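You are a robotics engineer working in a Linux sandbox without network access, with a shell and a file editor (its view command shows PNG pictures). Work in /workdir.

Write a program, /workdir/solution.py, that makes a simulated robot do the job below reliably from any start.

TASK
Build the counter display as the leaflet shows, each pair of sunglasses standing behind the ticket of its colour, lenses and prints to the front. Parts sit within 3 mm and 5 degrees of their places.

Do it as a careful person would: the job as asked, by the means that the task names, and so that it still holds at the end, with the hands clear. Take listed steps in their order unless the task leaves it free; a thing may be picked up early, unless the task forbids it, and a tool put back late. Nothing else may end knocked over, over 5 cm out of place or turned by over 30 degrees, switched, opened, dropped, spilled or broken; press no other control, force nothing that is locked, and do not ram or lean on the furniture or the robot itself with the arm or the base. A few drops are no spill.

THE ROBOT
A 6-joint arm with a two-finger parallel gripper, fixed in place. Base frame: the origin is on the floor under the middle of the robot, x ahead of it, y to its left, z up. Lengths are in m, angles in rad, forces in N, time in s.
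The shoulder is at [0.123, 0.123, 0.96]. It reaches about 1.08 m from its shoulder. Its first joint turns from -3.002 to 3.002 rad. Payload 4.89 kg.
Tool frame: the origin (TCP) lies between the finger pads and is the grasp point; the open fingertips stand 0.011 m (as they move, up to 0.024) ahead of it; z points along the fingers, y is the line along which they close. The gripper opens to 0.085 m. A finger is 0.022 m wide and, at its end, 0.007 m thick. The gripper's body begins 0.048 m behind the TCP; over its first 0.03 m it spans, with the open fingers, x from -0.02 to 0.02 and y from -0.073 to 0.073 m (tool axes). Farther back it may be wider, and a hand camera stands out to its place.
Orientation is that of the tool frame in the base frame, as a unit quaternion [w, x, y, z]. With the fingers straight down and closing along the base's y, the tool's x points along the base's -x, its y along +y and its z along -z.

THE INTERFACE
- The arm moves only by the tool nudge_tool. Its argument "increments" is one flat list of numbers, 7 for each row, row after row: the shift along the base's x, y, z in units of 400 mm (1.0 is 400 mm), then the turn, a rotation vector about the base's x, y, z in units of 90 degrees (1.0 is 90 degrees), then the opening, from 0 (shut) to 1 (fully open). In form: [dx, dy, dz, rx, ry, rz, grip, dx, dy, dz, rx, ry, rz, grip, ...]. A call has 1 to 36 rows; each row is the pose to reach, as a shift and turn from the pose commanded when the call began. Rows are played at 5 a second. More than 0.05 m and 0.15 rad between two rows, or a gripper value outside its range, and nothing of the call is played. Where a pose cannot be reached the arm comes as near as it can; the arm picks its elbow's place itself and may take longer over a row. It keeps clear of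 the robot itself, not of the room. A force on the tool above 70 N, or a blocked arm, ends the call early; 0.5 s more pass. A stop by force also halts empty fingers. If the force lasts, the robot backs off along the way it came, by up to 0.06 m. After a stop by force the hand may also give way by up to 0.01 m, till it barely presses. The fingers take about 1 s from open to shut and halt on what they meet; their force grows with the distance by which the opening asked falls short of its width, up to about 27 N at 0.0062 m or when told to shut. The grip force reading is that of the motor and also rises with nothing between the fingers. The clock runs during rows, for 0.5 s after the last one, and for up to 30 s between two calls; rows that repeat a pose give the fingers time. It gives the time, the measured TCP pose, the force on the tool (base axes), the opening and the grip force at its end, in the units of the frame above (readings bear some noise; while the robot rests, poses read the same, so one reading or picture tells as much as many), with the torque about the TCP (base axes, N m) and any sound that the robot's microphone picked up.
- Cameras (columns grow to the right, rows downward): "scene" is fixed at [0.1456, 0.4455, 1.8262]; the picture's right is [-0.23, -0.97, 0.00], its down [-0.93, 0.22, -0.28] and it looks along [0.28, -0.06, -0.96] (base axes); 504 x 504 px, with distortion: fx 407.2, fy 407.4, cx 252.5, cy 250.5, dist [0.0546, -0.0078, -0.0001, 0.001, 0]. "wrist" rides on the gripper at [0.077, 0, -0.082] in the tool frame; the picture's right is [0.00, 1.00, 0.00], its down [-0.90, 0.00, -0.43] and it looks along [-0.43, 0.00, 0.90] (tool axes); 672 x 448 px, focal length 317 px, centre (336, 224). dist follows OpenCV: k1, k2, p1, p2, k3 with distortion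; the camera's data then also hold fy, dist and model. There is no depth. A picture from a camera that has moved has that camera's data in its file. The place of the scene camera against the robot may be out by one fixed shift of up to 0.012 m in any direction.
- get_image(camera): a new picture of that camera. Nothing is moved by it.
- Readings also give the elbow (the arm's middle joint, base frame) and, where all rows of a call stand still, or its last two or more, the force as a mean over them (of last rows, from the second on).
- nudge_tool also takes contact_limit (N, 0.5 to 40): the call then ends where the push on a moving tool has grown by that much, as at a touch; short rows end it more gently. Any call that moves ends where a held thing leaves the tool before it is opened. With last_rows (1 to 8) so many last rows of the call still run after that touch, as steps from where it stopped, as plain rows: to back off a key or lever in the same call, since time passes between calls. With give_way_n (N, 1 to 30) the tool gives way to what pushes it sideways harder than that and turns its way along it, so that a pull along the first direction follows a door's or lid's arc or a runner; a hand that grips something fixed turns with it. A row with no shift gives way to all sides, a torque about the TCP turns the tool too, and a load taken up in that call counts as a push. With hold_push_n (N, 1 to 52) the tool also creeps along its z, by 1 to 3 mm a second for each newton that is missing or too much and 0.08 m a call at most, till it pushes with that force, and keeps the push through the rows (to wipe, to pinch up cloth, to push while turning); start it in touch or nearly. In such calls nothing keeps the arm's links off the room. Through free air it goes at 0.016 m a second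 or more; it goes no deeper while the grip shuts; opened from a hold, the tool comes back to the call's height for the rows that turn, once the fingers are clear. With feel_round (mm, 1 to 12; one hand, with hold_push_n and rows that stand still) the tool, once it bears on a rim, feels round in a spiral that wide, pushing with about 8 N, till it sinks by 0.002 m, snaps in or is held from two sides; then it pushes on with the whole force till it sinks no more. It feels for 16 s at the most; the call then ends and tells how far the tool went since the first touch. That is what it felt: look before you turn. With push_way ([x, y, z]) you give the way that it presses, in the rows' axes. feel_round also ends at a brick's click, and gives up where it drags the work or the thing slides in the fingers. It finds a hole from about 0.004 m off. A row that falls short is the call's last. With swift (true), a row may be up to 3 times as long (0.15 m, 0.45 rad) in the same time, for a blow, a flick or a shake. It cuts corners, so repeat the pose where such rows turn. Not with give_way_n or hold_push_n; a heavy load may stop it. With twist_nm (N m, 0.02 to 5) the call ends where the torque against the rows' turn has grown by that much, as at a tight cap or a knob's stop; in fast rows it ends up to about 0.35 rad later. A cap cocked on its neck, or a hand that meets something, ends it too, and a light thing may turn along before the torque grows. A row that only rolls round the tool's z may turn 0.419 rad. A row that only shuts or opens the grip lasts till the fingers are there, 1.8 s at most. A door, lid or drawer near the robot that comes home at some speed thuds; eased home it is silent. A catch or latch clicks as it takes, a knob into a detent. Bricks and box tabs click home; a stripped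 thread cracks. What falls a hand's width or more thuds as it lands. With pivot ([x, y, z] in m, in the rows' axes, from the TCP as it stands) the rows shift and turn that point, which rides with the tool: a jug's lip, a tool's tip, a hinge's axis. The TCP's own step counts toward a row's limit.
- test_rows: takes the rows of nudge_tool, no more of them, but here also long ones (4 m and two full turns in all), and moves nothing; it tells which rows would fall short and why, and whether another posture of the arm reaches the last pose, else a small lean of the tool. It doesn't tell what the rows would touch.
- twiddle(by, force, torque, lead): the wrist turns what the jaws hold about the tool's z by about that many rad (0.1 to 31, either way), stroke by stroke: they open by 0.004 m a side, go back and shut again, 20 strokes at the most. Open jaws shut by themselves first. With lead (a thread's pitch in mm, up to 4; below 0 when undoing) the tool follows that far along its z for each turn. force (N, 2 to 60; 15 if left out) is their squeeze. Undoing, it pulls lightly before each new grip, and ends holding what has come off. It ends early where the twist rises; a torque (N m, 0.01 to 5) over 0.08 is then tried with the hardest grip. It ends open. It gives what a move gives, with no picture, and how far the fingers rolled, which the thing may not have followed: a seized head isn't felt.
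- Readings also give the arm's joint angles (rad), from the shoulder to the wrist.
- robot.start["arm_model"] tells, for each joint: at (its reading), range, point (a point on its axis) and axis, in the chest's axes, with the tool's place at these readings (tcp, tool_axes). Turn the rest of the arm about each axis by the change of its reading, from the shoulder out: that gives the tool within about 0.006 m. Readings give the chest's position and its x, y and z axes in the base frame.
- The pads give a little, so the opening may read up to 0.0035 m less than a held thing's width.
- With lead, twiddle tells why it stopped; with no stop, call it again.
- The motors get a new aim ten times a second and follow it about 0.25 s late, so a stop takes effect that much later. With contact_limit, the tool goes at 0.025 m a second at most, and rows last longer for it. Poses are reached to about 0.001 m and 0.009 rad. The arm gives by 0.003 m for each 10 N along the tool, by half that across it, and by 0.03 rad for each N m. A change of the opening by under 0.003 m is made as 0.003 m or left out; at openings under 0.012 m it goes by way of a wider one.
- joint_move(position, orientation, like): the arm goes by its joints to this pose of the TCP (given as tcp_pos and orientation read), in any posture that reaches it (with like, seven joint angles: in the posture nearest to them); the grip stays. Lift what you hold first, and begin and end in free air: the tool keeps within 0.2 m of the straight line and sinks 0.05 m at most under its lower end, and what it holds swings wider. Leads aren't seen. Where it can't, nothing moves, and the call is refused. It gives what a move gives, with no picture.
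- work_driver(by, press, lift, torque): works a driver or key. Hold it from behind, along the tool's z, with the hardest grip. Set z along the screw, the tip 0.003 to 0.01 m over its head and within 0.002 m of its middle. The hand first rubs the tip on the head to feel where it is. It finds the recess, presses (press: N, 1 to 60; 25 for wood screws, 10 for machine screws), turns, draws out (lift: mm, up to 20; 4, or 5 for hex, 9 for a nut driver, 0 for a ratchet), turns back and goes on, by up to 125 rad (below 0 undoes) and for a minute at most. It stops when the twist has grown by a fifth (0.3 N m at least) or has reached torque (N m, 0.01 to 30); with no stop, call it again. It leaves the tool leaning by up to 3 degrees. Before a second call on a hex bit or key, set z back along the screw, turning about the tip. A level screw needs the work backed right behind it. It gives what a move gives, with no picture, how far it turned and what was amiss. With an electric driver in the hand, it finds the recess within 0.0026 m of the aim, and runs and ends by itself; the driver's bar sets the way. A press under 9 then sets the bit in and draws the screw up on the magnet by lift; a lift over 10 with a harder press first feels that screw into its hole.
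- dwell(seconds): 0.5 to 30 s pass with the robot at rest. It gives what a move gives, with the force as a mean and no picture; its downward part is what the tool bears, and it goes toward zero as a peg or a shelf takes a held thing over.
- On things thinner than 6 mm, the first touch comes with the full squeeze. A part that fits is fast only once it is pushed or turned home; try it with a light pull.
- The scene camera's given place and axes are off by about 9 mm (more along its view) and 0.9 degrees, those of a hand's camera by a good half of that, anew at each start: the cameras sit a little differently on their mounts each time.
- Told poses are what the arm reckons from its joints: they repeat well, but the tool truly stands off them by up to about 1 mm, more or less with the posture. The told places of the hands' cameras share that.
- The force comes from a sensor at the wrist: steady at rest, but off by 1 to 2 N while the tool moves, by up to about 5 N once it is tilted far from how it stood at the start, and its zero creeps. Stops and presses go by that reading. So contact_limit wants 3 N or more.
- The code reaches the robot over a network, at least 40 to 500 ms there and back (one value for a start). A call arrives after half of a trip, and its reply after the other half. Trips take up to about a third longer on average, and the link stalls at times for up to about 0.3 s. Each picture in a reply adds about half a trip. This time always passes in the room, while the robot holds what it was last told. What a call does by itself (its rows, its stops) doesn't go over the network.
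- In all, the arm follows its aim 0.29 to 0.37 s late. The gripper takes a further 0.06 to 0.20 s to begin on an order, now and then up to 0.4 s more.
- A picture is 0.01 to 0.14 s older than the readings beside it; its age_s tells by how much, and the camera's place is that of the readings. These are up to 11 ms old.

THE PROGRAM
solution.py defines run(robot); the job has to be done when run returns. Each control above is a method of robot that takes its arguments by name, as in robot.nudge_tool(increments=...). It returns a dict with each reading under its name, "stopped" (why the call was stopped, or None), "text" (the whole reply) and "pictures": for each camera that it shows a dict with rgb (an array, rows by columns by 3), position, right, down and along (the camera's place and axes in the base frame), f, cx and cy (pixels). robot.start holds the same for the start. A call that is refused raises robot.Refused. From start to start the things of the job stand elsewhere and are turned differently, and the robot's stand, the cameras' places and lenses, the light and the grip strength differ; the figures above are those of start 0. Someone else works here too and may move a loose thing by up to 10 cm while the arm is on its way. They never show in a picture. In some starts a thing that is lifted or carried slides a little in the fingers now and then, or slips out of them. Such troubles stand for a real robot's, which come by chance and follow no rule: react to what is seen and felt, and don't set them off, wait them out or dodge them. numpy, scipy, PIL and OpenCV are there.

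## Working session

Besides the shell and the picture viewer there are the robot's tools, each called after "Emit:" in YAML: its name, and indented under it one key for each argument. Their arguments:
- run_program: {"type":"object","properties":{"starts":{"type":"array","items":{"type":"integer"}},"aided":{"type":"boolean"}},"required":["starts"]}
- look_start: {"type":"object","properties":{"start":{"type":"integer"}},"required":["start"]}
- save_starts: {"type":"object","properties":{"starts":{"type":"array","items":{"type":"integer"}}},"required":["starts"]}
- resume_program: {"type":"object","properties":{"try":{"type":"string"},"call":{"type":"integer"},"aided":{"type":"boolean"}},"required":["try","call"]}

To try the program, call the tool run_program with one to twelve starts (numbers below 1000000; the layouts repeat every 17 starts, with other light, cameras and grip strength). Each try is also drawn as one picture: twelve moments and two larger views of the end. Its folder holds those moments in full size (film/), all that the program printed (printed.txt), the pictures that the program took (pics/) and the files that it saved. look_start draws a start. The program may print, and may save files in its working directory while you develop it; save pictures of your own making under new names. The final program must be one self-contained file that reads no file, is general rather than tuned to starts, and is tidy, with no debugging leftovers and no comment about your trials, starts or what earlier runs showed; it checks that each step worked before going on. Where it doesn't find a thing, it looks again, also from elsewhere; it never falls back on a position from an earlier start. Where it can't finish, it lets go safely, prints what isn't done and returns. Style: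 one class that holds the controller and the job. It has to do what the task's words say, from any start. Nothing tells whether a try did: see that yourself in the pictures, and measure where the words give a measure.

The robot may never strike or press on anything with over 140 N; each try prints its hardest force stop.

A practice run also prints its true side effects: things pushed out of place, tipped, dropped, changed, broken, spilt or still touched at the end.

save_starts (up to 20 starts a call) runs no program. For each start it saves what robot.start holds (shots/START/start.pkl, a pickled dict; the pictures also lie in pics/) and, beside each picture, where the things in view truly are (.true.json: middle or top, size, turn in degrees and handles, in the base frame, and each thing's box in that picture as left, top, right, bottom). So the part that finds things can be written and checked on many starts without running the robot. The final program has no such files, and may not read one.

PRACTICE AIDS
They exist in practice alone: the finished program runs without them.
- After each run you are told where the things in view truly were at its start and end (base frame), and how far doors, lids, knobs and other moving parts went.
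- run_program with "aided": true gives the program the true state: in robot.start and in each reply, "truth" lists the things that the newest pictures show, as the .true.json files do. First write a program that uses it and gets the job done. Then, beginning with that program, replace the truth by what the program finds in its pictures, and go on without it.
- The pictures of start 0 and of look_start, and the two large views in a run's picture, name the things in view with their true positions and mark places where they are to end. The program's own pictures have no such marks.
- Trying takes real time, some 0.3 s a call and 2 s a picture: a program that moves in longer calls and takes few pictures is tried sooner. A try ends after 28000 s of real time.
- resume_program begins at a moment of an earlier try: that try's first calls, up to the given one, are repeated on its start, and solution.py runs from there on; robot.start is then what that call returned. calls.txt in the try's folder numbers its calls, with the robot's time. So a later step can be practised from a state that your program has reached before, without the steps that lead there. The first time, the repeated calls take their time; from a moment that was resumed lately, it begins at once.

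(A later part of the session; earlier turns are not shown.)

```bash
cd /workdir && cat part1.py
```

```text
"""Builds the sunglasses counter display that the leaflet shows.

All lengths are in mm and all poses are 4 x 4 matrices in the robot's base frame.
A part's own frame has x to the right, y to the back and z up from its underside.

The hand camera is calibrated on the display's base. Each part is found by its colour and then
fitted by its edges. A grasp is chosen that is free and within reach both where the part lies and
where it goes. Over its seat, part and seat are measured in one picture; the part is then lowered
by feel, let go and looked at again.
"""
import contextlib
import itertools
from types import SimpleNamespace

import cv2
import numpy as np
from scipy.optimize import least_squares, linear_sum_assignment, minimize
from scipy.spatial.transform import Rotation
from dbg import DBG

DEG = np.pi / 180


class Record(SimpleNamespace):
    """Named fields, compared by identity."""
    __eq__, __ne__, __hash__ = object.__eq__, object.__ne__, object.__hash__


class Setback(Exception):
    """A step did not work."""


# ---------------------------------------------------------------- poses

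def pose(x=0.0, y=0.0, z=0.0, yaw=0.0):
    c, s = np.cos(yaw), np.sin(yaw)
    return np.array([[c, -s, 0, x], [s, c, 0, y], [0, 0, 1, z], [0, 0, 0, 1.0]])


def twist(v):
    """The pose of a shift v[:3] and a rotation vector v[3:]; also for rows of them."""
    v = np.asarray(v, float)
    T = np.zeros(v.shape[:-1] + (4, 4))
    T[..., :3, :3] = Rotation.from_rotvec(v[..., 3:6]).as_matrix()
    T[..., :3, 3] = v[..., :3]
    T[..., 3, 3] = 1
    return T


def turn(axis, angle):
    return twist(np.r_[0, 0, 0, np.eye(3)["xyz".index(axis)] * angle])


def inv(T):
    return np.linalg.inv(T)


def apply(T, P):
    return np.asarray(P, float) @ T[:3, :3].T + T[:3, 3]


def yaw_of(T):
    return np.arctan2(T[1, 0], T[0, 0])


def rotvec(T):
    return Rotation.from_matrix(T[..., :3, :3]).as_rotvec()


def shifted(T, d):
    U = T.copy()
    U[:3, 3] += d
    return U


def raised(T, dz):
    return shifted(T, (0, 0, dz))


def apart(A, B):
    return np.linalg.norm(A[..., :3, 3] - B[..., :3, 3], axis=-1)


def angle(A, B):
    return np.linalg.norm(rotvec(A @ inv(B)), axis=-1)


def angle_about(axis, a, b):
    return np.arctan2((np.cross(a, b) * axis).sum(-1), (a * b).sum(-1))


DOWN = np.diag([-1.0, 1, -1, 1])
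MOUNT = pose(77, 0, -81.7, 90 * DEG) @ turn("x", -25.5 * DEG)
ON_SIDE, ON_FACE = turn("y", 90 * DEG), turn("x", 90 * DEG)
TABLE_GUESS = 740.0


# ---------------------------------------------------------------- shapes

def block(w, d, z0, z1, x=0.0, y=0.0):
    return [[x - w / 2, y - d / 2, z0], [x + w / 2, y + d / 2, z1]]


def rim(w, d, z, x=0.0, y=0.0):
    c = [(x + a * w / 2, y + b * d / 2, z) for a, b in ((-1, -1), (1, -1), (1, 1), (-1, 1))]
    return [(c[i], c[(i + 1) % 4]) for i in range(4)]


def corners(w, d, z0, z1):
    return [((a * w / 2, b * d / 2, z0), (a * w / 2, b * d / 2, z1)) for a in (-1, 1) for b in (-1, 1)]


def cuboid(w, d, h):
    return rim(w, d, 0) + rim(w, d, h) + corners(w, d, 0, h)


def shape(name, lines, boxes, step, **more):
    """Points, directions and radii along a thing's edges and round bars, the boxes that it fills, and how it is handled.

    A line that is listed more than once counts that much more in a fit.
    screens: the boxes that hide its own edges.
    tone, bar, level: its material, and its outline (length, width, free margin) from above at that height.
    turns: in how many ways it fits its seat. sided: its outline tells front from back.
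    lettering: half width, bottom and top of the print on its front.
    play: how it may shift and lean in a rack, as the spans and steps of a search and the spreads of a fit.
    grips: (yaw of the jaws, x, y, z of the pads' middle, how far the fingertips pass that point, cost).
    falls: the turns by which it may lie after a fall.
    """
    points, directions = [], []
    for line in lines:
        a, b = (np.r_[end, 0.0][:4] for end in line)
        length = np.linalg.norm((b - a)[:3])
        n = max(1, round(length / step))
        inset = 0 if a[3] else min(1.2 / length, 0.2)
        points.append(a + (b - a) * (inset + (1 - 2 * inset) * (np.arange(n)[:, None] + 0.5) / n))
        directions.append(np.tile((b - a)[:3] / length, (n, 1)))
    points, boxes = np.vstack(points), np.array(boxes, float)
    usual = dict(tone=None, turns=1, sided=False, lettering=None, screens=boxes, falls=())
    return Record(**dict(usual, **more), name=name, boxes=boxes, size=boxes[:, 1].max(0) - boxes[:, 0].min(0),
                  P=points[:, :3], R=points[:, 3], D=np.vstack(directions))


def outline(form, eye):
    """Points and directions along a shape's edges; those of its round bars depend on the eye's place."""
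    if not form.R.any():
        return form.P, form.D
    rays = form.P - eye
    across = np.cross(form.D, rays)
    across *= (form.R / np.linalg.norm(across, axis=1))[:, None]
    P = np.vstack([rays + across, rays - across])
    passing = (rays ** 2).sum(1) - (P @ rays.T) ** 2 / (P ** 2).sum(1)[:, None]
    free = (passing > np.maximum(form.R - 0.4, 0) ** 2 - 1e-3).all(1)
    return P[free] + eye, np.vstack([form.D, form.D])[free]


def peg_play(height):
    return (1, 1, 0, 9 / height, 9 / height, 0), (1, 1, 1, 1.3 / height, 1.3 / height, 1), (0.6, 0.6, 0.4, 0.01, 0.01, 0.02)


def post(name, height):
    top = rim(16, 16, height) + rim(10, 10, height + 8.6) + rim(7.2, 7.2, height + 10)
    lines = cuboid(16, 16, height) + top + corners(10, 10, height, height + 8.6)
    return shape(name, lines, [block(16, 16, 0, height), block(10, 10, height, height + 8.6)], 1.5,
                 tone="metal", bar=(15, 15, 8), level=height + 4, turns=4, play=peg_play(height), falls=[ON_SIDE],
                 grips=[(yaw, 0, 0, height - down, 9, cost) for yaw in (0, 90) for down, cost in ((11, 0), (6, 0.6))])


def upright():
    half = [(-9, -6), (9, -6), (9, -3.3), (3.5, -3.3), (3.5, 3.3), (9, 3.3)]
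    top = [(s * x, s * y, 166) for s in (1, -1) for x, y in half]
    lines = list(zip(top, top[1:] + top[:1])) * 2 + rim(20, 14, 164.9) + rim(20, 14, 0) * 2 + corners(20, 14, 0, 164.9)
    boxes = [block(20, 3.4, 0, 166, 0, s * 5.3) for s in (-1, 1)] + [block(8, 14, 0, 166)]
    return shape("upright", lines, boxes, 2.0, screens=np.array([block(20, 14, 0, 164.9), block(18, 12, 0, 166)]),
                 tone="metal", bar=(20, 14, 8), level=166, turns=2, play=peg_play(166),
                 falls=[ON_SIDE, ON_SIDE @ turn("z", 90 * DEG)], grips=[(yaw, 0, 0, 146, 12, yaw / 90) for yaw in (0, 90)])


def sunglasses():
    lens = [(7.8, 34, 3.2), (13.2, 42, 3.1), (23.5, 44.4, 3.1), (46.3, 44.6, 3.1), (57, 42, 3), (60.4, 32.6, 3.1), (59.4, 20, 2.9),
            (55.6, 8.5, 2.3), (47, 3, 2.1), (35, 2, 2), (24.5, 3, 2.1), (15.6, 10, 2.4), (11, 20, 2.4), (7.8, 34, 3.2)]
    brow = [(12, 37.2, 3.3), (22, 40.5, 3.3), (35, 41.2, 3.3), (48, 40.3, 3.3), (57, 37.3, 3.3)]
    bridge = [(0, 33, 2.1), (8, 31.3, 2.1)]
    temples = [[(-64, 1.8, 33.5), (25, 10.1, 33.5), (43.6, 10.7, 26.5), (57.7, 11.2, 16), (69.7, 11.3, 5.5)],
               [(64, 1.8, 33.5), (-25, 3, 33.5), (-45, 2.6, 27.5), (-57.3, 2.4, 16), (-69.8, 2, 5.5)]]
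    chains = [[(s * x, -10.2, z, r) for x, z, r in chain] for s in (-1, 1) for chain in (lens, brow, bridge)]
    chains += [[(*point, 1.8) for point in temple] for temple in temples]
    ends = [(w, d, h, s * x, y, z) for s in (-1, 1)
            for w, d, h, x, y, z in ((7.8, 11.7, 10, 66.2, -7, 29.9), (5, 4.5, 5, 66.5, 1.1, 33.5))]
    lines = [line for chain in chains for line in zip(chain, chain[1:])]
    lines += [np.add(line, end[3:]) for end in ends for line in cuboid(*end[:3])]
    screens = [block(w, d, z, z + h, x, y) for w, d, h, x, y, z in ends] + [block(38, 1, 9, 38, s * 35, -10.2) for s in (-1, 1)]
    return shape("sunglasses", lines, [block(144, 26, 0, 40), block(126, 6, 0, 47, 0, -10)], 2.0, screens=np.array(screens),
                 sided=True, bar=(140, 20, 12), level=32,
                 falls=[ON_FACE, inv(ON_FACE) @ turn("z", -5 * DEG), turn("x", -150 * DEG)],
                 grips=[(1.5 * (x <= 0), x, 0.04 * x - 1.25, 35, past, cost + 6 * (x == 0))
                        for x in (-24, 24, 0) for past, cost in ((9, 0), (6, 0.6))])


HOLES = [(x, y, w, d) for s in (-1, 1)
         for x, y, w, d in ((85 * s, -56, 16.6, 16.6), (85 * s, 16, 16.6, 16.6), (75 * s, 74, 20.6, 14.6))]
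BASE = shape("base", rim(350, 190, 22) + [e for x, y, w, d in HOLES for e in rim(w, d, 20.8, x, y) * 2],
             [block(350, 190, 0, 20.6)], 3.0, sided=True, tone="wood", bar=(350, 190, 25), level=22)
SLOT = rim(38.6, 5.6, 22, 0, -19.5)
CRADLE = shape("cradle", cuboid(162, 51, 22) + rim(162, 51, 12) + rim(156, 33, 20.6, 0, 6) + SLOT * 3
               + (SLOT * 2 + rim(162, 51, 22))[1::2] * 2 + rim(12, 12, 0, 0, 6) * 4,
               [block(162, 51, 0, 20.6)], 2.0, sided=True, tone="white", bar=(162, 51, 8), level=21,
               falls=[ON_FACE @ ON_FACE, ON_FACE, inv(ON_FACE), ON_SIDE, inv(ON_SIDE)],
               grips=[(0, x, 0, z, 8, abs(x) / 8 + (z - 12) / 7) for x in (0, -12, 12, -25, 25, -40, 40) for z in (12, 16)])
HEADER = shape("header", cuboid(196, 26, 36) + (rim(22, 16, 0, -75) + rim(22, 16, 0, 75)) * 3, [block(196, 26, 0, 36)], 2.0,
               tone="wood", bar=(196, 28, 12), level=30, falls=[ON_FACE, ON_FACE @ ON_FACE, ON_SIDE], lettering=(75, 8, 28),
               grips=[(0, 0, 0, z, past, cost) for z, past, cost in ((20, 11, 0), (26, 11, 0.6), (30, 6, 4))])
MIRROR = shape("mirror", cuboid(140, 3, 138) + rim(140, 3, 138)[1::2] * 5 + rim(140, 3, 0)[1::2] * 3,
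               [block(140, 3, 0, 138)], 2.0, turns=2, falls=[ON_FACE],
               play=((0, 0, 0, 0.07, 0, 0.012), (1, 1, 1, 0.007, 1, 0.012), (0, 0.5, 0.5, 0.02, 0.001, 0.01)),
               grips=[(0, 0, 0, z, 11, (118 - z) / 50) for z in (118, 98, 87, 80)])
TICKET = shape("ticket", cuboid(36, 3, 24) + (rim(36, 3, 24)[1::2] + rim(36, 3, 0)[1::2]) * 2,
               [block(36, 3, 0, 24)], 1.0, bar=(36, 6, 8), level=20, falls=[ON_FACE, ON_SIDE], lettering=(13, 2, 23),
               play=((2, 0, 0, 0.33, 0, 0.03), (1, 1, 1, 0.03, 1, 0.03), (0.6, 0.15, 0.2, 0.03, 0.005, 0.015)),
               grips=[(0, 0, 0, 19, 7, 0), (0, 0, 0, 19, 4, 0.6)])
TALL_POST, SHORT_POST, UPRIGHT, GLASSES = post("tall post", 86), post("short post", 36), upright(), sunglasses()
POST_RACK = shape("post rack", cuboid(300, 50, 20), [block(300, 50, 0, 20)], 3.0, tone="slate", bar=(300, 50, 15), level=18)
TICKET_RACK = shape("ticket rack", cuboid(240, 32, 12), [block(240, 32, 0, 12)], 3.0, tone="slate", bar=(240, 32, 12), level=11)
STAND = shape("mirror stand", cuboid(160, 56, 24) + rim(144, 7, 24), [block(160, 56, 0, 24)], 3.0,
              screens=np.array([block(160, 56, 0, 24), block(140, 3, 0, 144)]), tone="slate", bar=(160, 54, 12), level=20)
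RACKS = {POST_RACK: [(pose(x, 0, 6, np.pi / 2), (UPRIGHT, TALL_POST)) for x in range(-125, 126, 50)],
         TICKET_RACK: [(pose(x, 0, 5), (TICKET,)) for x in (-90, -30, 30, 90)], STAND: [(pose(z=6), (MIRROR,))]}
REST = pose(0, -20, 22)
SHEET = pose(z=45) @ turn("x", 60 * DEG)
PLAN = shape("plan", apply(SHEET, rim(126, 68.4, 0)), [block(126, 1, -2, -1)], 2.0, tone="wood", bar=(126, 70, 12), level=45)
EDGE = shape("table's edge", [((-200, 0, 0), (200, 0, 0))], [block(2000, 900, -50, -6, 0, 450)], 3.0)
PLAN_SCALE = 126 / 350
LEAFLET = np.array([block(440, 316, -60, 0, -98, 102)])

# The ranges of tints(), less those of the table, that each material takes.
TONES = {"white": ((-0.16, 0.07), (0.08, 0.36), (-0.22, 9)), "metal": ((-0.2, 0.03), (0.09, 0.36), (-0.5, 9)),
         "slate": ((-0.3, -0.06), (0.13, 0.42), (-1.1, -0.08)), "wood": ((0.13, 0.8), (-0.45, 0.15), (-1.7, 0.1)),
         "pink": ((0.18, 9), (0.17, 9), (-9, 9)), "yellow": ((0.04, 0.42), (-9, -0.33), (-9, 9)),
         "blue": ((-9, -0.07), (0.42, 9), (-9, 9)), "green": ((-9, -0.18), (-0.9, 0.1), (-9, 9))}
COLOURS = ("pink", "yellow", "blue", "green")

# Where a part is tried, beside its measured seat; the seat is measured anew before each round.
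AIMS = [[(0, 0)], [(0, 0), (1.2, 0), (-1.2, 0), (0, 1.2), (0, -1.2)], [(0, 0), (2.4, 0), (-2.4, 0), (0, 2.4), (0, -2.4)],
        [(1.5, 1.5), (-1.5, -1.5), (1.5, -1.5), (-1.5, 1.5), (3.6, 0), (-3.6, 0)]]


def fingertip(gap):
    """How far the fingertips stand ahead of the tool's origin."""
    return np.sqrt(57.5 ** 2 - (gap / 2 - 5.5) ** 2) - 33


def hand_boxes(gap):
    """The boxes that the hand fills: six for the fingers, eight for their links, then palm and camera."""
    h, t = gap / 2, fingertip(gap)
    swing = 0.58 - np.arcsin((h - 5.5) / 57.5)
    joint, knuckle = np.array([h + 25.5, t - 51]), np.array([30.6, -83.5]) + 31.7 * np.array([np.cos(swing), np.sin(swing)])
    parts = [(h, h + 7.5, 11, t - 38, t), (h + 3, h + 14, 8, t - 38, t - 12), (h + 1, h + 24, 14, t - 50, t - 33)]
    for s in (0, 1 / 3, 2 / 3, 1):
        y, z = joint + s * (knuckle - joint)
        parts.append((min(h + 1, h + 1 + s * (5 - h)), y + 6.5, 20, z - 9, z + 7))
    return np.array([block(2 * w, b - a, z0, z1, 0, s * (a + b) / 2) for a, b, w, z0, z1 in parts for s in (-1, 1)]
                    + [block(40, 40, -76, -48), block(80, 80, -200, -76), block(60, 64, -125, -70, 70)])


def hidden(eye, P, boxes, margin):
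    """Which of the points lie behind a box, seen from the eye."""
    d = P - eye
    d = np.where(abs(d) < 1e-9, 1e-9, d)[:, None]
    a, b = (boxes[:, 0] - margin - eye) / d, (boxes[:, 1] + margin - eye) / d
    near, far = np.minimum(a, b).max(2), np.maximum(a, b).min(2)
    return ((near < far) & (near < 1) & (far > 0)).any(1)


def solids(T, boxes):
    """The middle poses and half sizes of boxes given in the frames T."""
    frames = np.tile(np.eye(4), (len(boxes), 1, 1))
    frames[:, :3, 3] = boxes.mean(1)
    return T[..., None, :, :] @ frames, (boxes[:, 1] - boxes[:, 0]) / 2


def obstacles(things, fixtures=()):
    """The boxes of things and fixtures, all in one list."""
    return [np.concatenate(part) for part in zip(*(solids(t.T, t.form.boxes) for t in things), *fixtures)]


def gaps(A, a, B, b):
    """The least distance, or a little less, from each of the boxes (A, a) to any of the boxes (B, b)."""
    A, a = A[..., None, :3, :].astype(np.float32), a[..., None, :].astype(np.float32)
    B, b = B[:, :3].astype(np.float32), b.astype(np.float32)
    R = abs(A[..., :3].swapaxes(-1, -2) @ B[..., :3])
    d = (B[..., 3] - A[..., 3])[..., None]
    own = abs((d * A[..., :3]).sum(-2)) - a - (R * b[:, None]).sum(-1)
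    other = abs((d * B[..., :3]).sum(-2)) - b - (R * a[..., None]).sum(-2)
    return np.maximum(own, other).max(-1).min(-1)


def thing_at(form, T, colour=None, on=None, **more):
    """A thing of the job.

    on, slot, sunk: the rack or base that carries it, its pose on that, and how deep it sits.
    home: the same for the rack that it came from. origin: where it was last picked up.
    astray: it has to be searched for. failed: the grasps that did not work on it.
    """
    usual = dict(slot=None, sunk=0.0, home=None, origin=T, astray=False, failed=[])
    return Record(**dict(usual, **more), form=form, T=T, colour=colour, on=on)


def extent(form, T):
    """The lowest and the highest corner of the upright box round a shape at T."""
    P, R = apply(T, form.P), form.R[:, None]
    return np.array([(P - R).min(0), (P + R).max(0)])


def middle(form, T):
    """The level frame at the middle of a shape, with its x along the longest side that shows from above."""
    along = T[:2, np.argmax(form.size * np.linalg.norm(T[:2, :3], axis=0) * (1.1, 1, 0.9))]
    return pose(*apply(T, (0, 0, form.size[2] / 2)), np.arctan2(along[1], along[0]))


def resting(form, R):
    """The pose in which a shape, turned by R, rests on the origin."""
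    low, high = extent(form, R)
    return shifted(R, -np.r_[(low + high)[:2] / 2, low[2]])


def stands(T):
    return T[2, 2] > np.cos(25 * DEG)


def retreat(T, distance):
    """The tool's pose so far back from T: straight up, or along the fingers where one of them lies beneath the other."""
    return T @ pose(z=-distance) if abs(T[2, 1]) > 0.3 else raised(T, distance)


def overlap(form, T, other):
    return gaps(*solids(T, form.boxes), *solids(other.T, other.form.boxes)).min() < -5


# ---------------------------------------------------------------- pictures

def sample(image, uv):
    flat = uv.reshape(-1, 2).astype(np.float32)
    n = len(flat)
    flat = np.vstack([flat, np.zeros((1024 - n % 1024, 2), np.float32)]).reshape(-1, 1024, 2)
    out = cv2.remap(image, flat, None, cv2.INTER_LINEAR, borderMode=cv2.BORDER_REPLICATE)
    return out.reshape(-1, *image.shape[2:])[:n].reshape(*uv.shape[:-1], *image.shape[2:])


def pixels(view, C):
    """Pixel places of points given in the camera's frame."""
    xy = C[..., :2] / np.maximum(C[..., 2:], 1e-3)
    if view.dist is not None:
        r2 = np.minimum((xy ** 2).sum(-1, keepdims=True), 2.0)
        xy = xy * (1 + view.dist[0] * r2 + view.dist[1] * r2 ** 2)
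    return xy * view.f + view.centre


def in_picture(view, uv, border=4):
    h, w = view.rgb.shape[:2]
    return (uv[..., 0] > border) & (uv[..., 0] < w - 1 - border) & (uv[..., 1] > border) & (uv[..., 1] < h - 1 - border)


def tints(rgb):
    """Log ratios of red and of blue to green, and log brightness."""
    log = np.log(rgb + 6)
    return np.stack([log[..., 0] - log[..., 1], log[..., 2] - log[..., 1], log[..., 1]], -1)


def ramp(x, lo, hi):
    return np.clip((x - lo) / (hi - lo), 0, 1)


def edge_offsets(view, uv, normal, reach):
    """How far along its normal the nearest strong edge lies from each point, and its strength."""
    s = np.arange(-reach - 1, reach + 1.01, 0.5)
    line = uv[:, None] + s[:, None] * normal[:, None]
    along = (normal[:, ::-1] * (1, -1))[:, None]
    profile = sum(sample(view.smooth, line + k * along) for k in (-1.2, 0, 1.2)) / 3
    g = np.linalg.norm(profile[:, 2:] - profile[:, :-2], axis=2) / (profile[:, 1:-1].mean((1, 2))[:, None] + 30)
    s, a, b, c = s[2:-2], g[:, :-2], g[:, 1:-1], g[:, 2:]
    peaks = (b >= a) & (b > c)
    k = np.argmax(peaks * np.sqrt(b) * np.exp(-0.5 * (s / (0.7 * reach)) ** 2), axis=1)
    a, b, c, peak = (m[np.arange(len(k)), k] for m in (a, b, c, peaks))
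    return s[k] + 0.25 * (a - c) / np.minimum(a - 2 * b + c, -1e-9) * peak, b * peak


def slopes(view, blur):
    """The picture's structure tensor at that blur, relative to its brightness."""
    if blur not in view.slopes:
        image = cv2.GaussianBlur(view.rgb, (0, 0), blur)
        gain = (max(blur, 1.0) / (image.mean(2, keepdims=True) + 30)).astype(np.float32)
        gx, gy = (cv2.Sobel(image, -1, dx, 1 - dx, ksize=1) * gain / 2 for dx in (1, 0))
        view.slopes[blur] = np.stack([(gx * gx).sum(2), (gx * gy).sum(2), (gy * gy).sum(2)], -1)
    return view.slopes[blur]


def find_bars(evidence, cell, length, width, ring, count):
    """The places (column, row, yaw, score) where a bar of that size best fits a map."""
    half = int(np.hypot(length / 2 + ring, width / 2 + ring) / cell) + 2
    X, Y = np.meshgrid(*[np.arange(-half, half + 1) * cell] * 2)
    best, best_yaw = np.full(evidence.shape, -9, np.float32), np.zeros(evidence.shape)
    step = min(15 * DEG, 0.6 * width / length, 4 * cell / length)
    for yaw in np.arange(0, np.pi / (2 if length == width else 1), step):
        out = np.maximum(abs(X * np.cos(yaw) + Y * np.sin(yaw)) - length / 2,
                         abs(Y * np.cos(yaw) - X * np.sin(yaw)) - width / 2)
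        inside = np.clip(0.5 - out / cell, 0, 1)
        around = np.clip(0.5 - (out - ring) / cell, 0, 1) - inside
        kernel = (inside / inside.sum() - around / around.sum()).astype(np.float32)
        score = cv2.filter2D(evidence, -1, kernel, borderType=cv2.BORDER_CONSTANT)
        best_yaw[score > best] = yaw
        best = np.maximum(best, score)
    found = []
    rows, columns = np.indices(best.shape)
    for _ in range(count):
        row, column = np.unravel_index(np.argmax(best), best.shape)
        yaw = best_yaw[row, column]
        found.append((column, row, yaw, best[row, column]))
        dx, dy = (columns - column) * cell, (rows - row) * cell
        best[(abs(dx * np.cos(yaw) + dy * np.sin(yaw)) < 0.6 * length + 8)
             & (abs(dy * np.cos(yaw) - dx * np.sin(yaw)) < 0.6 * width + 8)] = -9
    return found
```

```bash
cd /workdir && cat part2.py
```

```text
class DisplayBuilder:
    """The arm's controller, its eyes and the job."""

    def __init__(self, robot):
        self.robot = robot
        self.eye = MOUNT.copy()
        self.table = TABLE_GUESS
        self.things, self.fixtures, self.seats = [], [], []
        self.base = self.held = self.grip = None
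        self.opening = 85.0
        self.take_reading(robot.start)
        self.measure_arm(robot.start)

    # ------------------------------------------------------------ the arm

    def take_reading(self, reading):
        self.reading = reading
        self.tool = np.eye(4)
        self.tool[:3, :3] = Rotation.from_quat(np.roll(reading["orientation"], -1)).as_matrix()
        self.tool[:3, 3] = np.array(reading["tcp_pos"]) * 1000
        self.gap = reading["finger_gap"] * 1000
        self.force = np.array(reading["ft_force"])

    def measure_arm(self, start):
        model = start["arm_model"]
        p = np.array(model["point"] + [model["tcp"]]) * 1000
        side = np.array(model["axis"][1])
        flat = p - np.outer(p @ side, side)
        self.arm = Record(root=p[0] + np.array(start["chest position"]) * 1000, offset=(p[6] - p[0]) @ side,
                          upper=np.linalg.norm(flat[3] - flat[1]), fore=np.linalg.norm(flat[4] - flat[3]),
                          wrist=np.linalg.norm(np.cross(p[7] - p[5], model["axis"][6])),
                          hand=(p[7] - p[5]) @ model["axis"][6], roll=model["range"][6][1] - 0.12,
                          fold=np.add(model["range"][4], (0.1, -0.1)) - np.pi / 2, rest=list(model["at"]))

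    def bearing(self, T):
        return np.arctan2(T[..., 1, 3] - self.arm.root[1], T[..., 0, 3] - self.arm.root[0])

    def posture(self, T):
        """Where the joints stand for tool poses T, the reach to spare, and the wrist's state.

        fold, roll: the angles of its first and last joints. bent: the sine of the middle one's, which must not vanish.
        """
        arm, z = self.arm, T[..., :3, 2]
        hub = T[..., :3, 3] - arm.hand * z - arm.root
        q = np.arctan2(hub[..., 1], hub[..., 0]) - np.arcsin(np.minimum(arm.offset / np.hypot(hub[..., 0], hub[..., 1]), 1))
        side = np.stack([-np.sin(q), np.cos(q), 0 * q], -1)
        link = np.cross(z, side)
        bent = np.linalg.norm(link, axis=-1)
        link /= bent[..., None]
        wrist = hub - arm.wrist * link - arm.offset * side
        span = np.linalg.norm(wrist, axis=-1, keepdims=True)
        ahead = np.minimum((span ** 2 + arm.upper ** 2 - arm.fore ** 2) / (2 * span), arm.upper)
        elbow = (wrist * ahead + np.cross(wrist, side) * np.sqrt(arm.upper ** 2 - ahead ** 2)) / span
        back, bend = -T[..., :3, 0], wrist + arm.offset * side
        joints = [hub, hub - 25 * z, bend, bend - 25 * link, wrist, wrist - 20 * side]
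        joints += [wrist + s * (elbow - wrist) for s in (0.2, 0.4, 0.6)]
        return Record(joints=np.stack(joints, -2) + arm.root, spare=arm.upper + arm.fore - 5 - span[..., 0], bent=bent,
                      fold=(angle_about(side, link, wrist - elbow) + 2) % (2 * np.pi) - 2, roll=angle_about(z, link, back))

    def reaches(self, T, margin=0.0):
        posture = self.posture(T)
        return ((posture.spare > margin) & (posture.bent > 0.42) & (abs(posture.roll) < self.arm.roll)
                & (posture.fold == np.clip(posture.fold, *self.arm.fold)))

    def within_reach(self, T):
        """The poses, each drawn in toward the robot as far as the arm needs."""
        T = np.array(T)
        for _ in range(6):
            inward = (self.arm.root - T[..., :3, 3]) * (1, 1, 0)
            inward /= np.linalg.norm(inward, axis=-1, keepdims=True)
            T[..., :3, 3] += inward * np.maximum(-self.posture(T).spare, 0)[..., None]
        return T

    def highest(self, T, extra):
        """The pose T, raised by as much of the extra height as the arm reaches."""
        poses = np.array([raised(T, more) for more in np.linspace(extra, 0, 10)])
        return poses[np.argmax(np.r_[self.reaches(poses[:-1], 2), True])]

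    def between(self, A, B, step=15.0):
        """Poses from A to B, with the wrist rolling the way that its joint allows."""
        ends = np.array([A, B])
        roll, bearing = self.posture(ends).roll * (apart(A, B) > 100 or angle(A, B) > 0.1), self.bearing(ends)
        level = [pose(yaw=-b) @ T @ turn("z", -r) for T, b, r in zip(ends, bearing, roll)]
        lean = rotvec(level[1] @ inv(level[0]))
        swing = np.linalg.norm(lean) + abs(roll[1] - roll[0] - bearing[1] + bearing[0])
        n = int(max(apart(A, B), 150 * swing) / step) + 1
        s = np.arange(1, n + 1)[:, None] / n
        spin = np.eye(6)[5]
        path = (twist(spin * (bearing[0] + s * (bearing[1] - bearing[0]))) @ twist(s * np.r_[0, 0, 0, lean]) @ level[0]
                @ twist(spin * (roll[0] + s * (roll[1] - roll[0]))))
        path[:, :3, 3] = A[:3, 3] + s * (B[:3, 3] - A[:3, 3])
        return path

    def paced(self, A, path, pace):
        """Rows from A along a path of close poses, so many mm each."""
        path = np.concatenate([[A], path])
        moves = np.c_[np.diff(path[:, :3, 3], axis=0), rotvec(path[1:] @ inv(path[:-1]))]
        cost = np.maximum(np.linalg.norm(moves[:, :3], axis=1), np.linalg.norm(moves[:, 3:], axis=1) / 0.003) / pace
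        clock = np.r_[0, np.cumsum(cost + 1e-9)]
        rows = []
        for t in np.linspace(0, clock[-1], int(clock[-1]) + 2)[1:]:
            i = min(np.searchsorted(clock, t), len(moves)) - 1
            part = moves[i] * (t - clock[i]) / (clock[i + 1] - clock[i])
            rows.append(twist(np.r_[0, 0, 0, part[3:]]) @ path[i])
            rows[-1][:3, 3] = path[i, :3, 3] + part[:3]
        return rows

    def play(self, poses, **options):
        """Plays the poses as rows; tells whether all of them ran."""
        origin = self.tool
        for first in range(0, len(poses), 36):
            chunk = np.array(poses[first:first + 36])
            rows = np.c_[(chunk[:, :3, 3] - origin[:3, 3]) / 400, rotvec(chunk @ inv(origin)) / (np.pi / 2),
                         np.full(len(chunk), np.clip(self.opening / 85, 0, 1))]
            try:
                self.take_reading(self.robot.nudge_tool(increments=rows.ravel().tolist(), **options))
            except self.robot.Refused as refusal:
                raise Setback(f"a move was refused: {refusal}")
            DBG.move(self, chunk[-1], options)
            if angle(self.tool, chunk[-1]) < 0.004:
                self.tool[:3, :3] = chunk[-1][:3, :3]
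            if self.held and (self.gap < max(0.15 * self.held.width, 1) or "left the tool" in (self.reading["stopped"] or "")):
                part, self.held = self.held, None
                behind = part.origin[:3, 3] - (self.tool @ self.grip)[:3, 3]
                part.T, part.astray = shifted(self.tool @ self.grip, behind * 70 / max(np.linalg.norm(behind), 140)), True
                raise Setback(f"the {part.form.name} left the fingers")
            if self.reading["stopped"] or "out of reach" in self.reading["text"]:
                return False
            origin = chunk[-1]
        return True

    def move(self, goal, pace=20.0, **options):
        """Goes straight to the goal."""
        rows = self.paced(self.tool, self.between(self.tool, goal), pace)
        return self.play(rows + rows[-1:] * 2, **options)

    def align(self, goal, **options):
        """Goes the last bit to the goal from one side, as the joints ignore the smallest steps; tells whether it met nothing."""
        beside = shifted(goal, pose(yaw=self.bearing(goal))[:3, :3] @ (-1, 3, 2))
        for _ in range(4):
            if not self.play(self.paced(self.tool, beside[None], 4.0) + [beside] + [goal] * 3, **options):
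                return False
            DBG("align", self.tool[:3, 3] - goal[:3, 3])
            if np.linalg.norm(self.tool[:2, 3] - goal[:2, 3]) < 0.35:
                break
        return True

    def set_opening(self, opening):
        self.opening = opening
        self.play([self.tool] * 3)

    def clearance(self, poses, gap, things, load=None):
        """How near the hand, the arm and a load come to the things and fixtures, at each of the poses."""
        B, b = obstacles(things, self.fixtures)
        own = np.tile(np.eye(4), (len(poses), 9, 1, 1))
        own[..., :3, 3] = self.posture(poses).joints
        bodies = [(*solids(poses, hand_boxes(gap)), 0), (own, np.zeros((9, 3)), 48)]
        if load is not None:
            bodies += [(*solids(pose(z=sag) @ poses @ self.grip, load.form.boxes), 0) for sag in (0, -12)]
        least = np.full(len(poses), 60.0)
        for A, a, radius in bodies:
            lo, hi = A[..., :3, 3].reshape(-1, 3).min(0), A[..., :3, 3].reshape(-1, 3).max(0)
            span = (abs(B[:, :3, :3]) @ b[..., None])[..., 0] + np.linalg.norm(a, axis=1).max() + radius + 30
            near = ((B[:, :3, 3] + span > lo) & (B[:, :3, 3] - span < hi)).all(1)
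            if near.any():
                least = np.minimum(least, gaps(A, a, B[near], b[near]).min(-1) - radius)
        return least

    def sidestep(self, gap, things):
        """Goes a little aside where something overhangs the hand or its load."""
        def room(step):
            aside = shifted(self.tool, step)
            way = [shifted(self.tool, s * step) for s in (0.25, 0.5, 0.75)] + [raised(aside, z) for z in range(0, 121, 15)]
            return min(self.clearance(self.within_reach(way), gap, things, self.held).min(), 3) - 0.02 * np.linalg.norm(step)

        if room(np.zeros(3)) < -4:
            step = max((pose(yaw=k * np.pi / 4)[:3, 0] * far for far in (0, 20, 40, 70) for k in range(8)), key=room)
            DBG("NOTE sidestep", step, room(np.zeros(3)), room(step))
            if room(step) > room(np.zeros(3)) + 4:
                self.move(self.within_reach(shifted(self.tool, step)), 8.0, contact_limit=8)

    def travel(self, goal, opening=None):
        """Goes to the goal on the lowest way that is free, and arrives with that opening."""
        if opening is not None and self.clearance(self.tool[None], opening, self.things)[0] > 10:
            self.opening = opening
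        gap = self.gap if self.held else max(self.gap, self.opening)
        things = [t for t in self.things if t is not self.held]
        if apart(self.tool, goal) > 80:
            self.sidestep(gap, things)
        start, goal, best = self.tool, self.within_reach(goal), None
        ends = np.array([start, goal])
        at_ends = self.clearance(ends, gap, things, self.held)
        for rise, pull in [(None, 0)] + sorted(itertools.product((0, 30, 70, 120, 180, 250), (0, 120, 240)), key=sum):
            stops = [start, goal]
            if rise is not None:
                tops = [raised(T, ends[:, 2, 3].max() + rise - T[2, 3]) for T in ends]
                drawn = [shifted(T, pose(yaw=self.bearing(T))[:3, 0] * -min(pull, max(self.radius(T) - 480, 0))) for T in tops]
                stops[1:1] = [tops[0], *drawn, tops[1]] if pull else tops
            legs = [self.within_reach(self.between(A, B)) for A, B in zip(stops, stops[1:]) if apart(A, B) + angle(A, B) > 0.01]
            legs = legs or [goal[None]]
            path = np.concatenate(legs)
            away = [np.linalg.norm(path[:, :2, 3] - T[:2, 3], axis=1) + 100 * angle(path, T) for T in ends]
            needed = np.minimum(18, np.minimum(*(c - 1.5 + 0.25 * d for c, d in zip(at_ends, away))))
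            margin = (self.clearance(path, gap, things, self.held) - needed).min()
            if best is None or margin > best[0] + 2 or margin >= 0:
                best = margin, legs
            if margin >= 0:
                break
        DBG("travel", rise, pull, best[0], at_ends)
        if best[0] < -12:
            raise Setback("no free way was found")
        rows = [start]
        for leg in best[1]:
            rows += self.paced(rows[-1], leg, 35.0 if self.held else 45.0) + [leg[-1]]
        if not self.play(rows[1:] + rows[-1:]) and apart(self.tool, goal) > 10:
            if "out of reach" in self.reading["text"]:
                self.untangle()
            raise Setback("the arm was stopped on its way")
        if opening not in (None, self.opening):
            self.set_opening(opening)

    def untangle(self):
        """Rises into free air and goes by the joints to a posture like the first one."""
        self.move(raised(self.tool, max(self.table + 350 - self.tool[2, 3], 0)), 8.0, contact_limit=8)
        goal = self.within_reach(pose(*self.tool[:3, 3], self.bearing(self.tool)) @ DOWN)
        position, orientation = (goal[:3, 3] / 1000).tolist(), np.roll(Rotation.from_matrix(goal[:3, :3]).as_quat(), 1).tolist()
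        if goal[2, 3] > self.table + 300:
            with contextlib.suppress(self.robot.Refused):
                self.take_reading(self.robot.joint_move(position=position, orientation=orientation, like=self.arm.rest))

    def radius(self, T):
        return np.linalg.norm(T[..., :2, 3] - self.arm.root[:2], axis=-1)

    def viewpoint(self, target, distance, heading, pitch=0.0, roll=0.0):
        """The tool pose from which the hand camera shows the target beside the fingers."""
        T = pose(*target, heading) @ turn("x", roll) @ turn("y", -pitch) @ DOWN
        return T @ inv(self.eye @ turn("x", 6 * DEG) @ pose(z=distance))

    def look(self, target, distance, heading=None, pitch=5 * DEG, roll=0.0):
        """Takes a picture of the target from about there, or from as near to there as is free and within reach."""
        heading = self.bearing(pose(*target)) if heading is None else heading
        options = sorted(itertools.product((0, 40, 80, 130, 190), (0, 10, 20, 30)), key=lambda o: o[0] + 5 * o[1])
        poses = np.array([self.viewpoint(target, distance + more, heading, pitch + lean * DEG, roll) for more, lean in options])
        drawn = self.within_reach(poses)
        room = self.clearance(drawn, 85, [t for t in self.things if t is not self.held], self.held)
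        cost = np.arange(len(poses)) + 0.3 * apart(poses, drawn) + 5 * np.maximum(25 - room, 0)
        self.travel(drawn[np.argmin(cost)], None if self.held else 85.0)
        return self.picture()

    # ------------------------------------------------------------ the eyes

    def picture(self, camera="wrist"):
        return self.make_view(self.robot.get_image(camera=camera)["pictures"][camera], camera == "wrist")

    def make_view(self, picture, on_hand):
        told = np.eye(4)
        told[:3, :3] = Rotation.from_matrix(np.array([picture[k] for k in ("right", "down", "along")]).T).as_matrix()
        told[:3, 3] = np.array(picture["position"]) * 1000
        rgb = picture["rgb"].astype(np.float32)
        view = Record(rgb=rgb, smooth=cv2.GaussianBlur(rgb, (0, 0), 0.6), f=picture["f"], dist=picture.get("dist"),
                      centre=np.array([picture["cx"], picture["cy"]]) - 0.5, slopes={}, tones={}, told=told, tool=None,
                      hand=hand_boxes(self.gap + 2 * bool(self.held))[:14])
< truncated lines 263-276 >
...(self.camera(view)) @ T, P)
        uv = pixels(view, C)
        return uv, (C[..., 2] > 20) & in_picture(view, uv) & (sample(self.past_fingers(view), uv) > 0.9)

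    def past_fingers(self, view):
        """A mask of the pixels that the fingers leave free."""
        if "free" not in view.tones:
            mask = view.tones["free"] = np.ones(view.rgb.shape[:2], np.float32)
            for lo, hi in view.hand[:10] + [[-1.5], [1.5]] if view.tool is not None else ():
                uv = pixels(view, apply(inv(self.eye), list(itertools.product(*zip(lo, hi)))))
                cv2.fillConvexPoly(mask, cv2.convexHull(np.clip(uv, -9999, 9999).astype(np.int32)), 0)
        return view.tones["free"]

    def tone(self, view, name):
        """How much each pixel looks like that material."""
        if name not in view.tones:
            tint = tints(view.smooth) - self.cast
            bare = (abs(tint[::3, ::3, :2]).max(2) < 0.04) & (abs(tint[::3, ::3, 2]) < 0.5)
            tint[..., 2] -= np.median(tint[::3, ::3, 2][bare]) if bare.sum() > 500 else 0
            lo, hi = np.transpose(TONES[name]).astype(np.float32)
            soft = 0.04 + 0.4 * np.minimum(abs(lo), abs(hi))
            soft[2] = 0.19
            view.tones[name] = np.clip(np.minimum(tint - lo, hi - tint) / soft + 0.5, 0, 1).prod(2).astype(np.float32)
        return view.tones[name]

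    def in_colour(self, view, colour):
        """The view with only that colour left in it."""
        if colour is None:
            return view
        image = np.repeat(self.tone(view, colour)[..., None] * 40 + 100, 3, axis=2)
        return Record(**dict(vars(view), rgb=image, smooth=image, slopes={}))

    def visible(self, view, form, T, others=()):
        """The edge points of a shape at T that a view shows, with their pixels and normals."""
        camera = self.camera(view)
        M = inv(camera) @ T
        P, D = outline(form, inv(M)[:3, 3])
        C = apply(M, P)
        uv = pixels(view, C)
        along = pixels(view, apply(M, P + D)) - uv
        length = np.linalg.norm(along, axis=1)
        ok = (C[:, 2] > 20) & in_picture(view, uv) & (length * C[:, 2] / view.f > 0.15)
        screens = [(T, form.screens, -0.25), (view.tool, view.hand, 1.5)]
        for U, boxes, margin in screens + [(thing.T, thing.form.boxes, 0.5) for thing in others]:
            back = inv(U)
            ok[ok] = ~hidden(apply(back, camera[:3, 3]), apply(back @ T, P[ok]), boxes, margin)
        return Record(P=P[ok], uv=uv[ok], normal=along[ok, ::-1] * (-1, 1) / length[ok, None], length=length[ok])

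    def search(self, form, T, views, spans, steps, others=(), about=None, probes=()):
        """The pose on a grid round T (shifts and turns in the frame 'about', else its own) that the edges bear out best.

        With probes, which are such shifts and turns, the edges that they would move count most.
        """
        about = T if about is None else about
        axes = [np.arange(-round(a / b), round(a / b) + 1) * b if a else [0] for a, b in zip(spans, steps)]
        poses = about @ twist(np.array(list(itertools.product(*axes)))) @ inv(about) @ T
        total, count = np.zeros(len(poses)), 0
        for view in views:
            edges = self.visible(view, form, T, others)
            if len(edges.P) < 5:
                continue
            worth = np.ones(len(edges.P))
            if len(probes):
                moved = [self.project(view, about @ twist(probe) @ inv(about) @ T, edges.P)[0] - edges.uv for probe in probes]
                worth = edges.length * np.clip(abs((moved * edges.normal).sum(-1)).max(0) / 2, 0.1, 1)
            P, normal, worth = (a[::len(a) // 160 + 1] for a in (edges.P, edges.normal, worth))
            M = (inv(self.camera(view)) @ poses).astype(np.float32)
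            C = P.astype(np.float32) @ M[:, :3, :3].transpose(0, 2, 1) + M[:, None, :3, 3]
            blur = float(np.clip(round(0.9 * steps[0] * view.f / np.median(C[0, :, 2])) / 2, 1, 6))
            weights = np.c_[normal[:, 0] ** 2, 2 * normal[:, 0] * normal[:, 1], normal[:, 1] ** 2].astype(np.float32)
            S = sample(slopes(view, blur), pixels(view, C))
            across = np.maximum((S * weights).sum(-1), 0)
            strength = np.sqrt(np.maximum(2 * across - S[..., 0] - S[..., 2], 0))
            total += (strength / (strength + 0.08)) @ worth
            count += worth.sum()
        return (poses[np.argmax(total)], total.max() / count) if count else (T, 0.0)

    def support(self, form, T, views, others=(), about=None, probes=()):
        """How well the views' edges bear out a shape at T."""
        return self.search(form, T, views, (0,) * 6, (1,) * 6, others, about, probes)[1]

    def adjust(self, sightings, sigma, reaches=(3, 2, 2, 1.5)):
        """Fits x, of spread sigma, so that shapes lie on the pictures' edges.

        A sighting holds a view, a shape, the shape's pose in that camera's frame as a function of x,
        and the things that may hide it.
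        """
        sigma = np.add(sigma, 1e-6)
        x = np.zeros(len(sigma))
        for reach in reaches:
            rows = []
            for view, form, place, others in sightings:
                edges = self.visible(view, form, self.camera(view) @ place(x), others)
                if len(edges.P):
                    offset, strength = edge_offsets(view, edges.uv, edges.normal, reach)
                    nudged = np.array([place(x + e) for e in np.diag(sigma * 1e-3)])
                    moved = pixels(view, edges.P @ nudged[:, :3, :3].transpose(0, 2, 1) + nudged[:, None, :3, 3]) - edges.uv
                    rows.append(np.c_[-offset, ramp(strength, 0.02, 0.1), (moved * edges.normal).sum(2).T / 1e-3])
            if not rows:
                return Record(x=x, good=0.0, count=0)
            rows = np.vstack(rows)
            r, trust, J, u = rows[:, 0], rows[:, 1], rows[:, 2:], np.zeros(len(x))
            for _ in range(4):
                w = trust / (1 + ((r + J @ u) / (0.3 * reach)) ** 2) ** 2
                H = (J.T * w) @ J + np.eye(len(x))
                u = -np.linalg.solve(H, J.T @ (w * r) + x / sigma)
            x, r = x + u * sigma, r + J @ u
        return Record(x=x, good=np.mean((abs(r) < 0.47 * reach) & (trust > 0.2)), count=len(r))

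    def fit(self, form, T, views, sigma, others=(), about=None, log=True):
        """The pose near T, within the spreads sigma in the frame 'about' or its own, that fits the views' edges.

        The mirror's ends are too faint to tell its place along its width; its stand and its grooves tell that.
        """
        about = T if about is None else about
        sigma = np.multiply(sigma, (form is not MIRROR, 1, 1, 1, 1, 1))
        rest = inv(about) @ T
        scale = np.clip(0.8 * views[-1].f / apart(self.camera(views[-1]), T @ pose(z=form.size[2])), 1, 1.6)
        result = self.adjust([(view, form, lambda x, M=inv(self.camera(view)) @ about: M @ twist(x) @ rest, others)
                              for view in views], sigma, np.array([3, 2, 2, 1.5]) * scale)
        result.T = about @ twist(result.x) @ rest
        log and DBG.fit(self, form, result, views, others)
        return result

    def fit_free(self, thing, T, views, scales=(1, 1)):
        """Fits a thing in all six freedoms, beginning at T with steps of so many mm."""
        form, others, half = thing.form, self.around(thing), pose(z=thing.form.size[2] / 2)
        plain = [self.in_colour(view, thing.colour) for view in views]
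        steps = np.r_[1, 1, 1, [2 / np.hypot(*np.delete(form.size, k)) for k in range(3)]]
        spans = np.minimum(5 * steps, (3, 3, 3, 0.2, 0.2, 0.2))
        for scale, freedoms in itertools.product(scales, ((0, 2, 4), (1, 2, 3), (0, 1, 5))):
            T = self.search(form, T, plain, scale * spans * np.isin(range(6), freedoms), scale * steps, others, T @ half)[0]
        return self.weigh(thing, self.fit(form, T, views, steps, others, T @ half), views)

    def weigh(self, thing, seen, views):
        """Adds to a fit how well the views bear it out, and spoils it where the thing's colour is missing."""
        form, others = thing.form, self.around(thing)
        plain = [self.in_colour(view, thing.colour) for view in views if thing.colour]
        seen.worth = self.support(form, seen.T, views + plain, others)
        if thing.colour:
            core = np.array([0, 0, form.size[2] / 2])
            inside = [core + (self.visible(v, form, seen.T, others).P - core) * (0.7 if form is TICKET else 1) for v in views]
            shown = [sample(self.tone(v, thing.colour), self.project(v, seen.T, P)[0]) for v, P in zip(views, inside)]
            seen.cover = max(tone.sum() / (len(tone) + 10) for tone in shown)
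            if seen.cover < 0.2:
                seen.good = seen.worth = 0.0
        return seen

    def fit_colour(self, colour, T, views, span):
        """The pose near T on the table at which the views show most of a pair of sunglasses in its colour."""
        points, x = GLASSES.P[GLASSES.R > 0], np.zeros(3)

        def at(x):
            return pose(x[0], x[1], 0, x[2] / 60) @ pose(yaw=yaw_of(T), z=T[2, 3]) @ tumble

        tumble, spot = inv(pose(*T[:3, 3], yaw_of(T))) @ T, pose(*T[:2, 3])
        for blur in (3.0, 1.5):
            shown = []
            for view in views:
                M, ok = inv(self.camera(view)) @ spot, self.project(view, spot @ at(x), points)[1]
                if ok.sum() > 20:
                    width = blur * view.f / np.median(apply(M @ at(x), points[ok])[:, 2])
                    shown.append((view, M, points[ok], cv2.GaussianBlur(self.tone(view, colour), (0, 0), width)))
            if not shown:
                return T, 0.0

            def cover(x):
                return np.concatenate([sample(image, pixels(v, apply(M @ at(x), P))) for v, M, P, image in shown]).mean()

            x = minimize(lambda x: 0.002 * x @ x / span ** 2 - cover(x), x, method="L-BFGS-B", options=dict(eps=0.1, maxiter=25)).x
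        return spot @ at(x), cover(x)

    def plan_map(self, views, images, frame, size, cell):
        """The views' images laid onto the level plane of a frame, and averaged."""
        X, Y = np.meshgrid(*[np.arange(-s / 2, s / 2, cell) for s in size])
        P = apply(frame, np.stack([X, Y, 0 * X], -1).reshape(-1, 3))
        total, weight = np.zeros(len(P), np.float32), np.zeros(len(P), np.float32)
        for view, image in zip(views, images):
            eye = self.camera(view)[:3, 3]
            uv, ok = self.project(view, np.eye(4), P)
            w = ((eye[2] - frame[2, 3]) / np.linalg.norm(P[ok] - eye, axis=1)) ** 4
            total[ok] += w * sample(image, uv[ok])
            weight[ok] += w
        return (total / np.maximum(weight, 0.02)).reshape(X.shape)

    def bars(self, form, views, images, frame, size, count):
        """Poses and scores of the places on the table, within a rectangle, that look most like a shape from above."""
        cell = 2.0 if form.bar[0] < 50 else 4.0
        frame = pose(*frame[:2, 3], self.table, yaw_of(frame))
        found = find_bars(self.plan_map(views, images, raised(frame, form.level), size, cell), cell, *form.bar, count)
        return [(frame @ pose(c * cell - size[0] / 2, r * cell - size[1] / 2, 0, yaw), score) for c, r, yaw, score in found]

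    def best_views(self, views, form, T, count=3):
        """The views that show most of a thing, and from closest."""
        def worth(view):
            return self.project(view, T, form.P[::5])[1].mean() ** 2 / apart(self.camera(view), T)
        return sorted(views, key=worth)[-count:]

    def refine(self, form, T, views, colour=None, others=(), span=8.0):
        """Fits a thing that rests near T, whichever way round it is turned."""
        about = middle(form, T)
        flips = [T, about @ pose(yaw=np.pi) @ inv(about) @ T] if form.sided or not stands(T) else [T]
        if form is GLASSES:
            flips = [U for U, cover in (self.fit_colour(colour, U, views, span) for U in flips) if cover > 0.25]
            if not flips:
                return Record(T=T, good=0.0, count=0)
            span = 4.0
        radius = extent(form, inv(about) @ T)[1, 0]
        spans, steps = (span, span, 0, 0, 0, min(span / radius, np.pi / 4)), (2, 2, 1, 1, 1, min(2 / radius, 0.15))
        found = [self.search(form, U, views, spans, steps, others, middle(form, U))[0] for U in flips]
        return max((self.fit(form, U, views, (3, 3, 0.5, 0.002, 0.002, 3 / radius), others, middle(form, U)) for U in found),
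                   key=lambda seen: seen.good)

    def find(self, form, views, frame, size, count, colour=None, others=()):
        """Up to so many things of one form that stand on the table within a rectangle, the surest first.

        What stands far to the side counts less, as it may belong to the next workplace.
        """
        found = []
        for T, score in self.bars(form, views, [self.tone(v, colour or form.tone) for v in views], frame, size, count + 8):
            if score > 0.15 and len(found) < count + 2 and not any(overlap(form, T, other) for other in others):
                seen = self.refine(form, T, self.best_views(views, form, T), colour, others)
                if self.convincing(form, seen):
                    remote = ramp(abs((inv(frame) @ T)[0, 3]), 520, 620)
                    worth = seen.good * score * seen.count / (seen.count + 300) * (1 - remote / 2)
                    found.append(thing_at(form, seen.T, colour, good=seen.good, worth=worth))
        kept = []
        for thing in sorted(found, key=lambda thing: -thing.worth):
            if not any(overlap(form, thing.T, other) for other in kept):
                kept.append(thing)
        return kept[:count]

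    @staticmethod
    def convincing(form, seen):
        return seen.count >= 20 and seen.good > (0.38 if form is GLASSES else 0.45)

    def lettered(self, thing, view):
        """How strongly and how high upright strokes show on the long face that the view sees, and whether that is the front."""
        front = apply(inv(thing.T), self.camera(view)[:3, 3])[1] < 0
        half, low, high = thing.form.lettering
        X, Z = np.meshgrid(np.arange(-half, half, 0.5), np.arange(max(low, thing.sunk - 1), high, 0.5))
        uv, ok = self.project(view, thing.T, np.stack([X, 0 * X + thing.form.size[1] * (0.5 - front), Z], -1))
        if ok.all(0).sum() < 20:
            return Record(contrast=0.0, height=high, front=front)
        face = cv2.GaussianBlur(np.log(sample(view.smooth, uv)[:, ok.all(0)] + 30), (0, 0), 1.0)
        up, along = (np.linalg.norm(slope, axis=2) for slope in np.gradient(face, axis=(0, 1)))
        rows = np.convolve(np.maximum(along - 0.2 * up, 0).mean(1), np.ones(6) / 6, "valid")
        DBG("lettering", thing.form.name, thing.colour, 1000 * rows.max(), Z[rows.argmax() + 3, 0], front)
        return Record(contrast=rows.max(), height=Z[rows.argmax() + 3, 0], front=front)
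```

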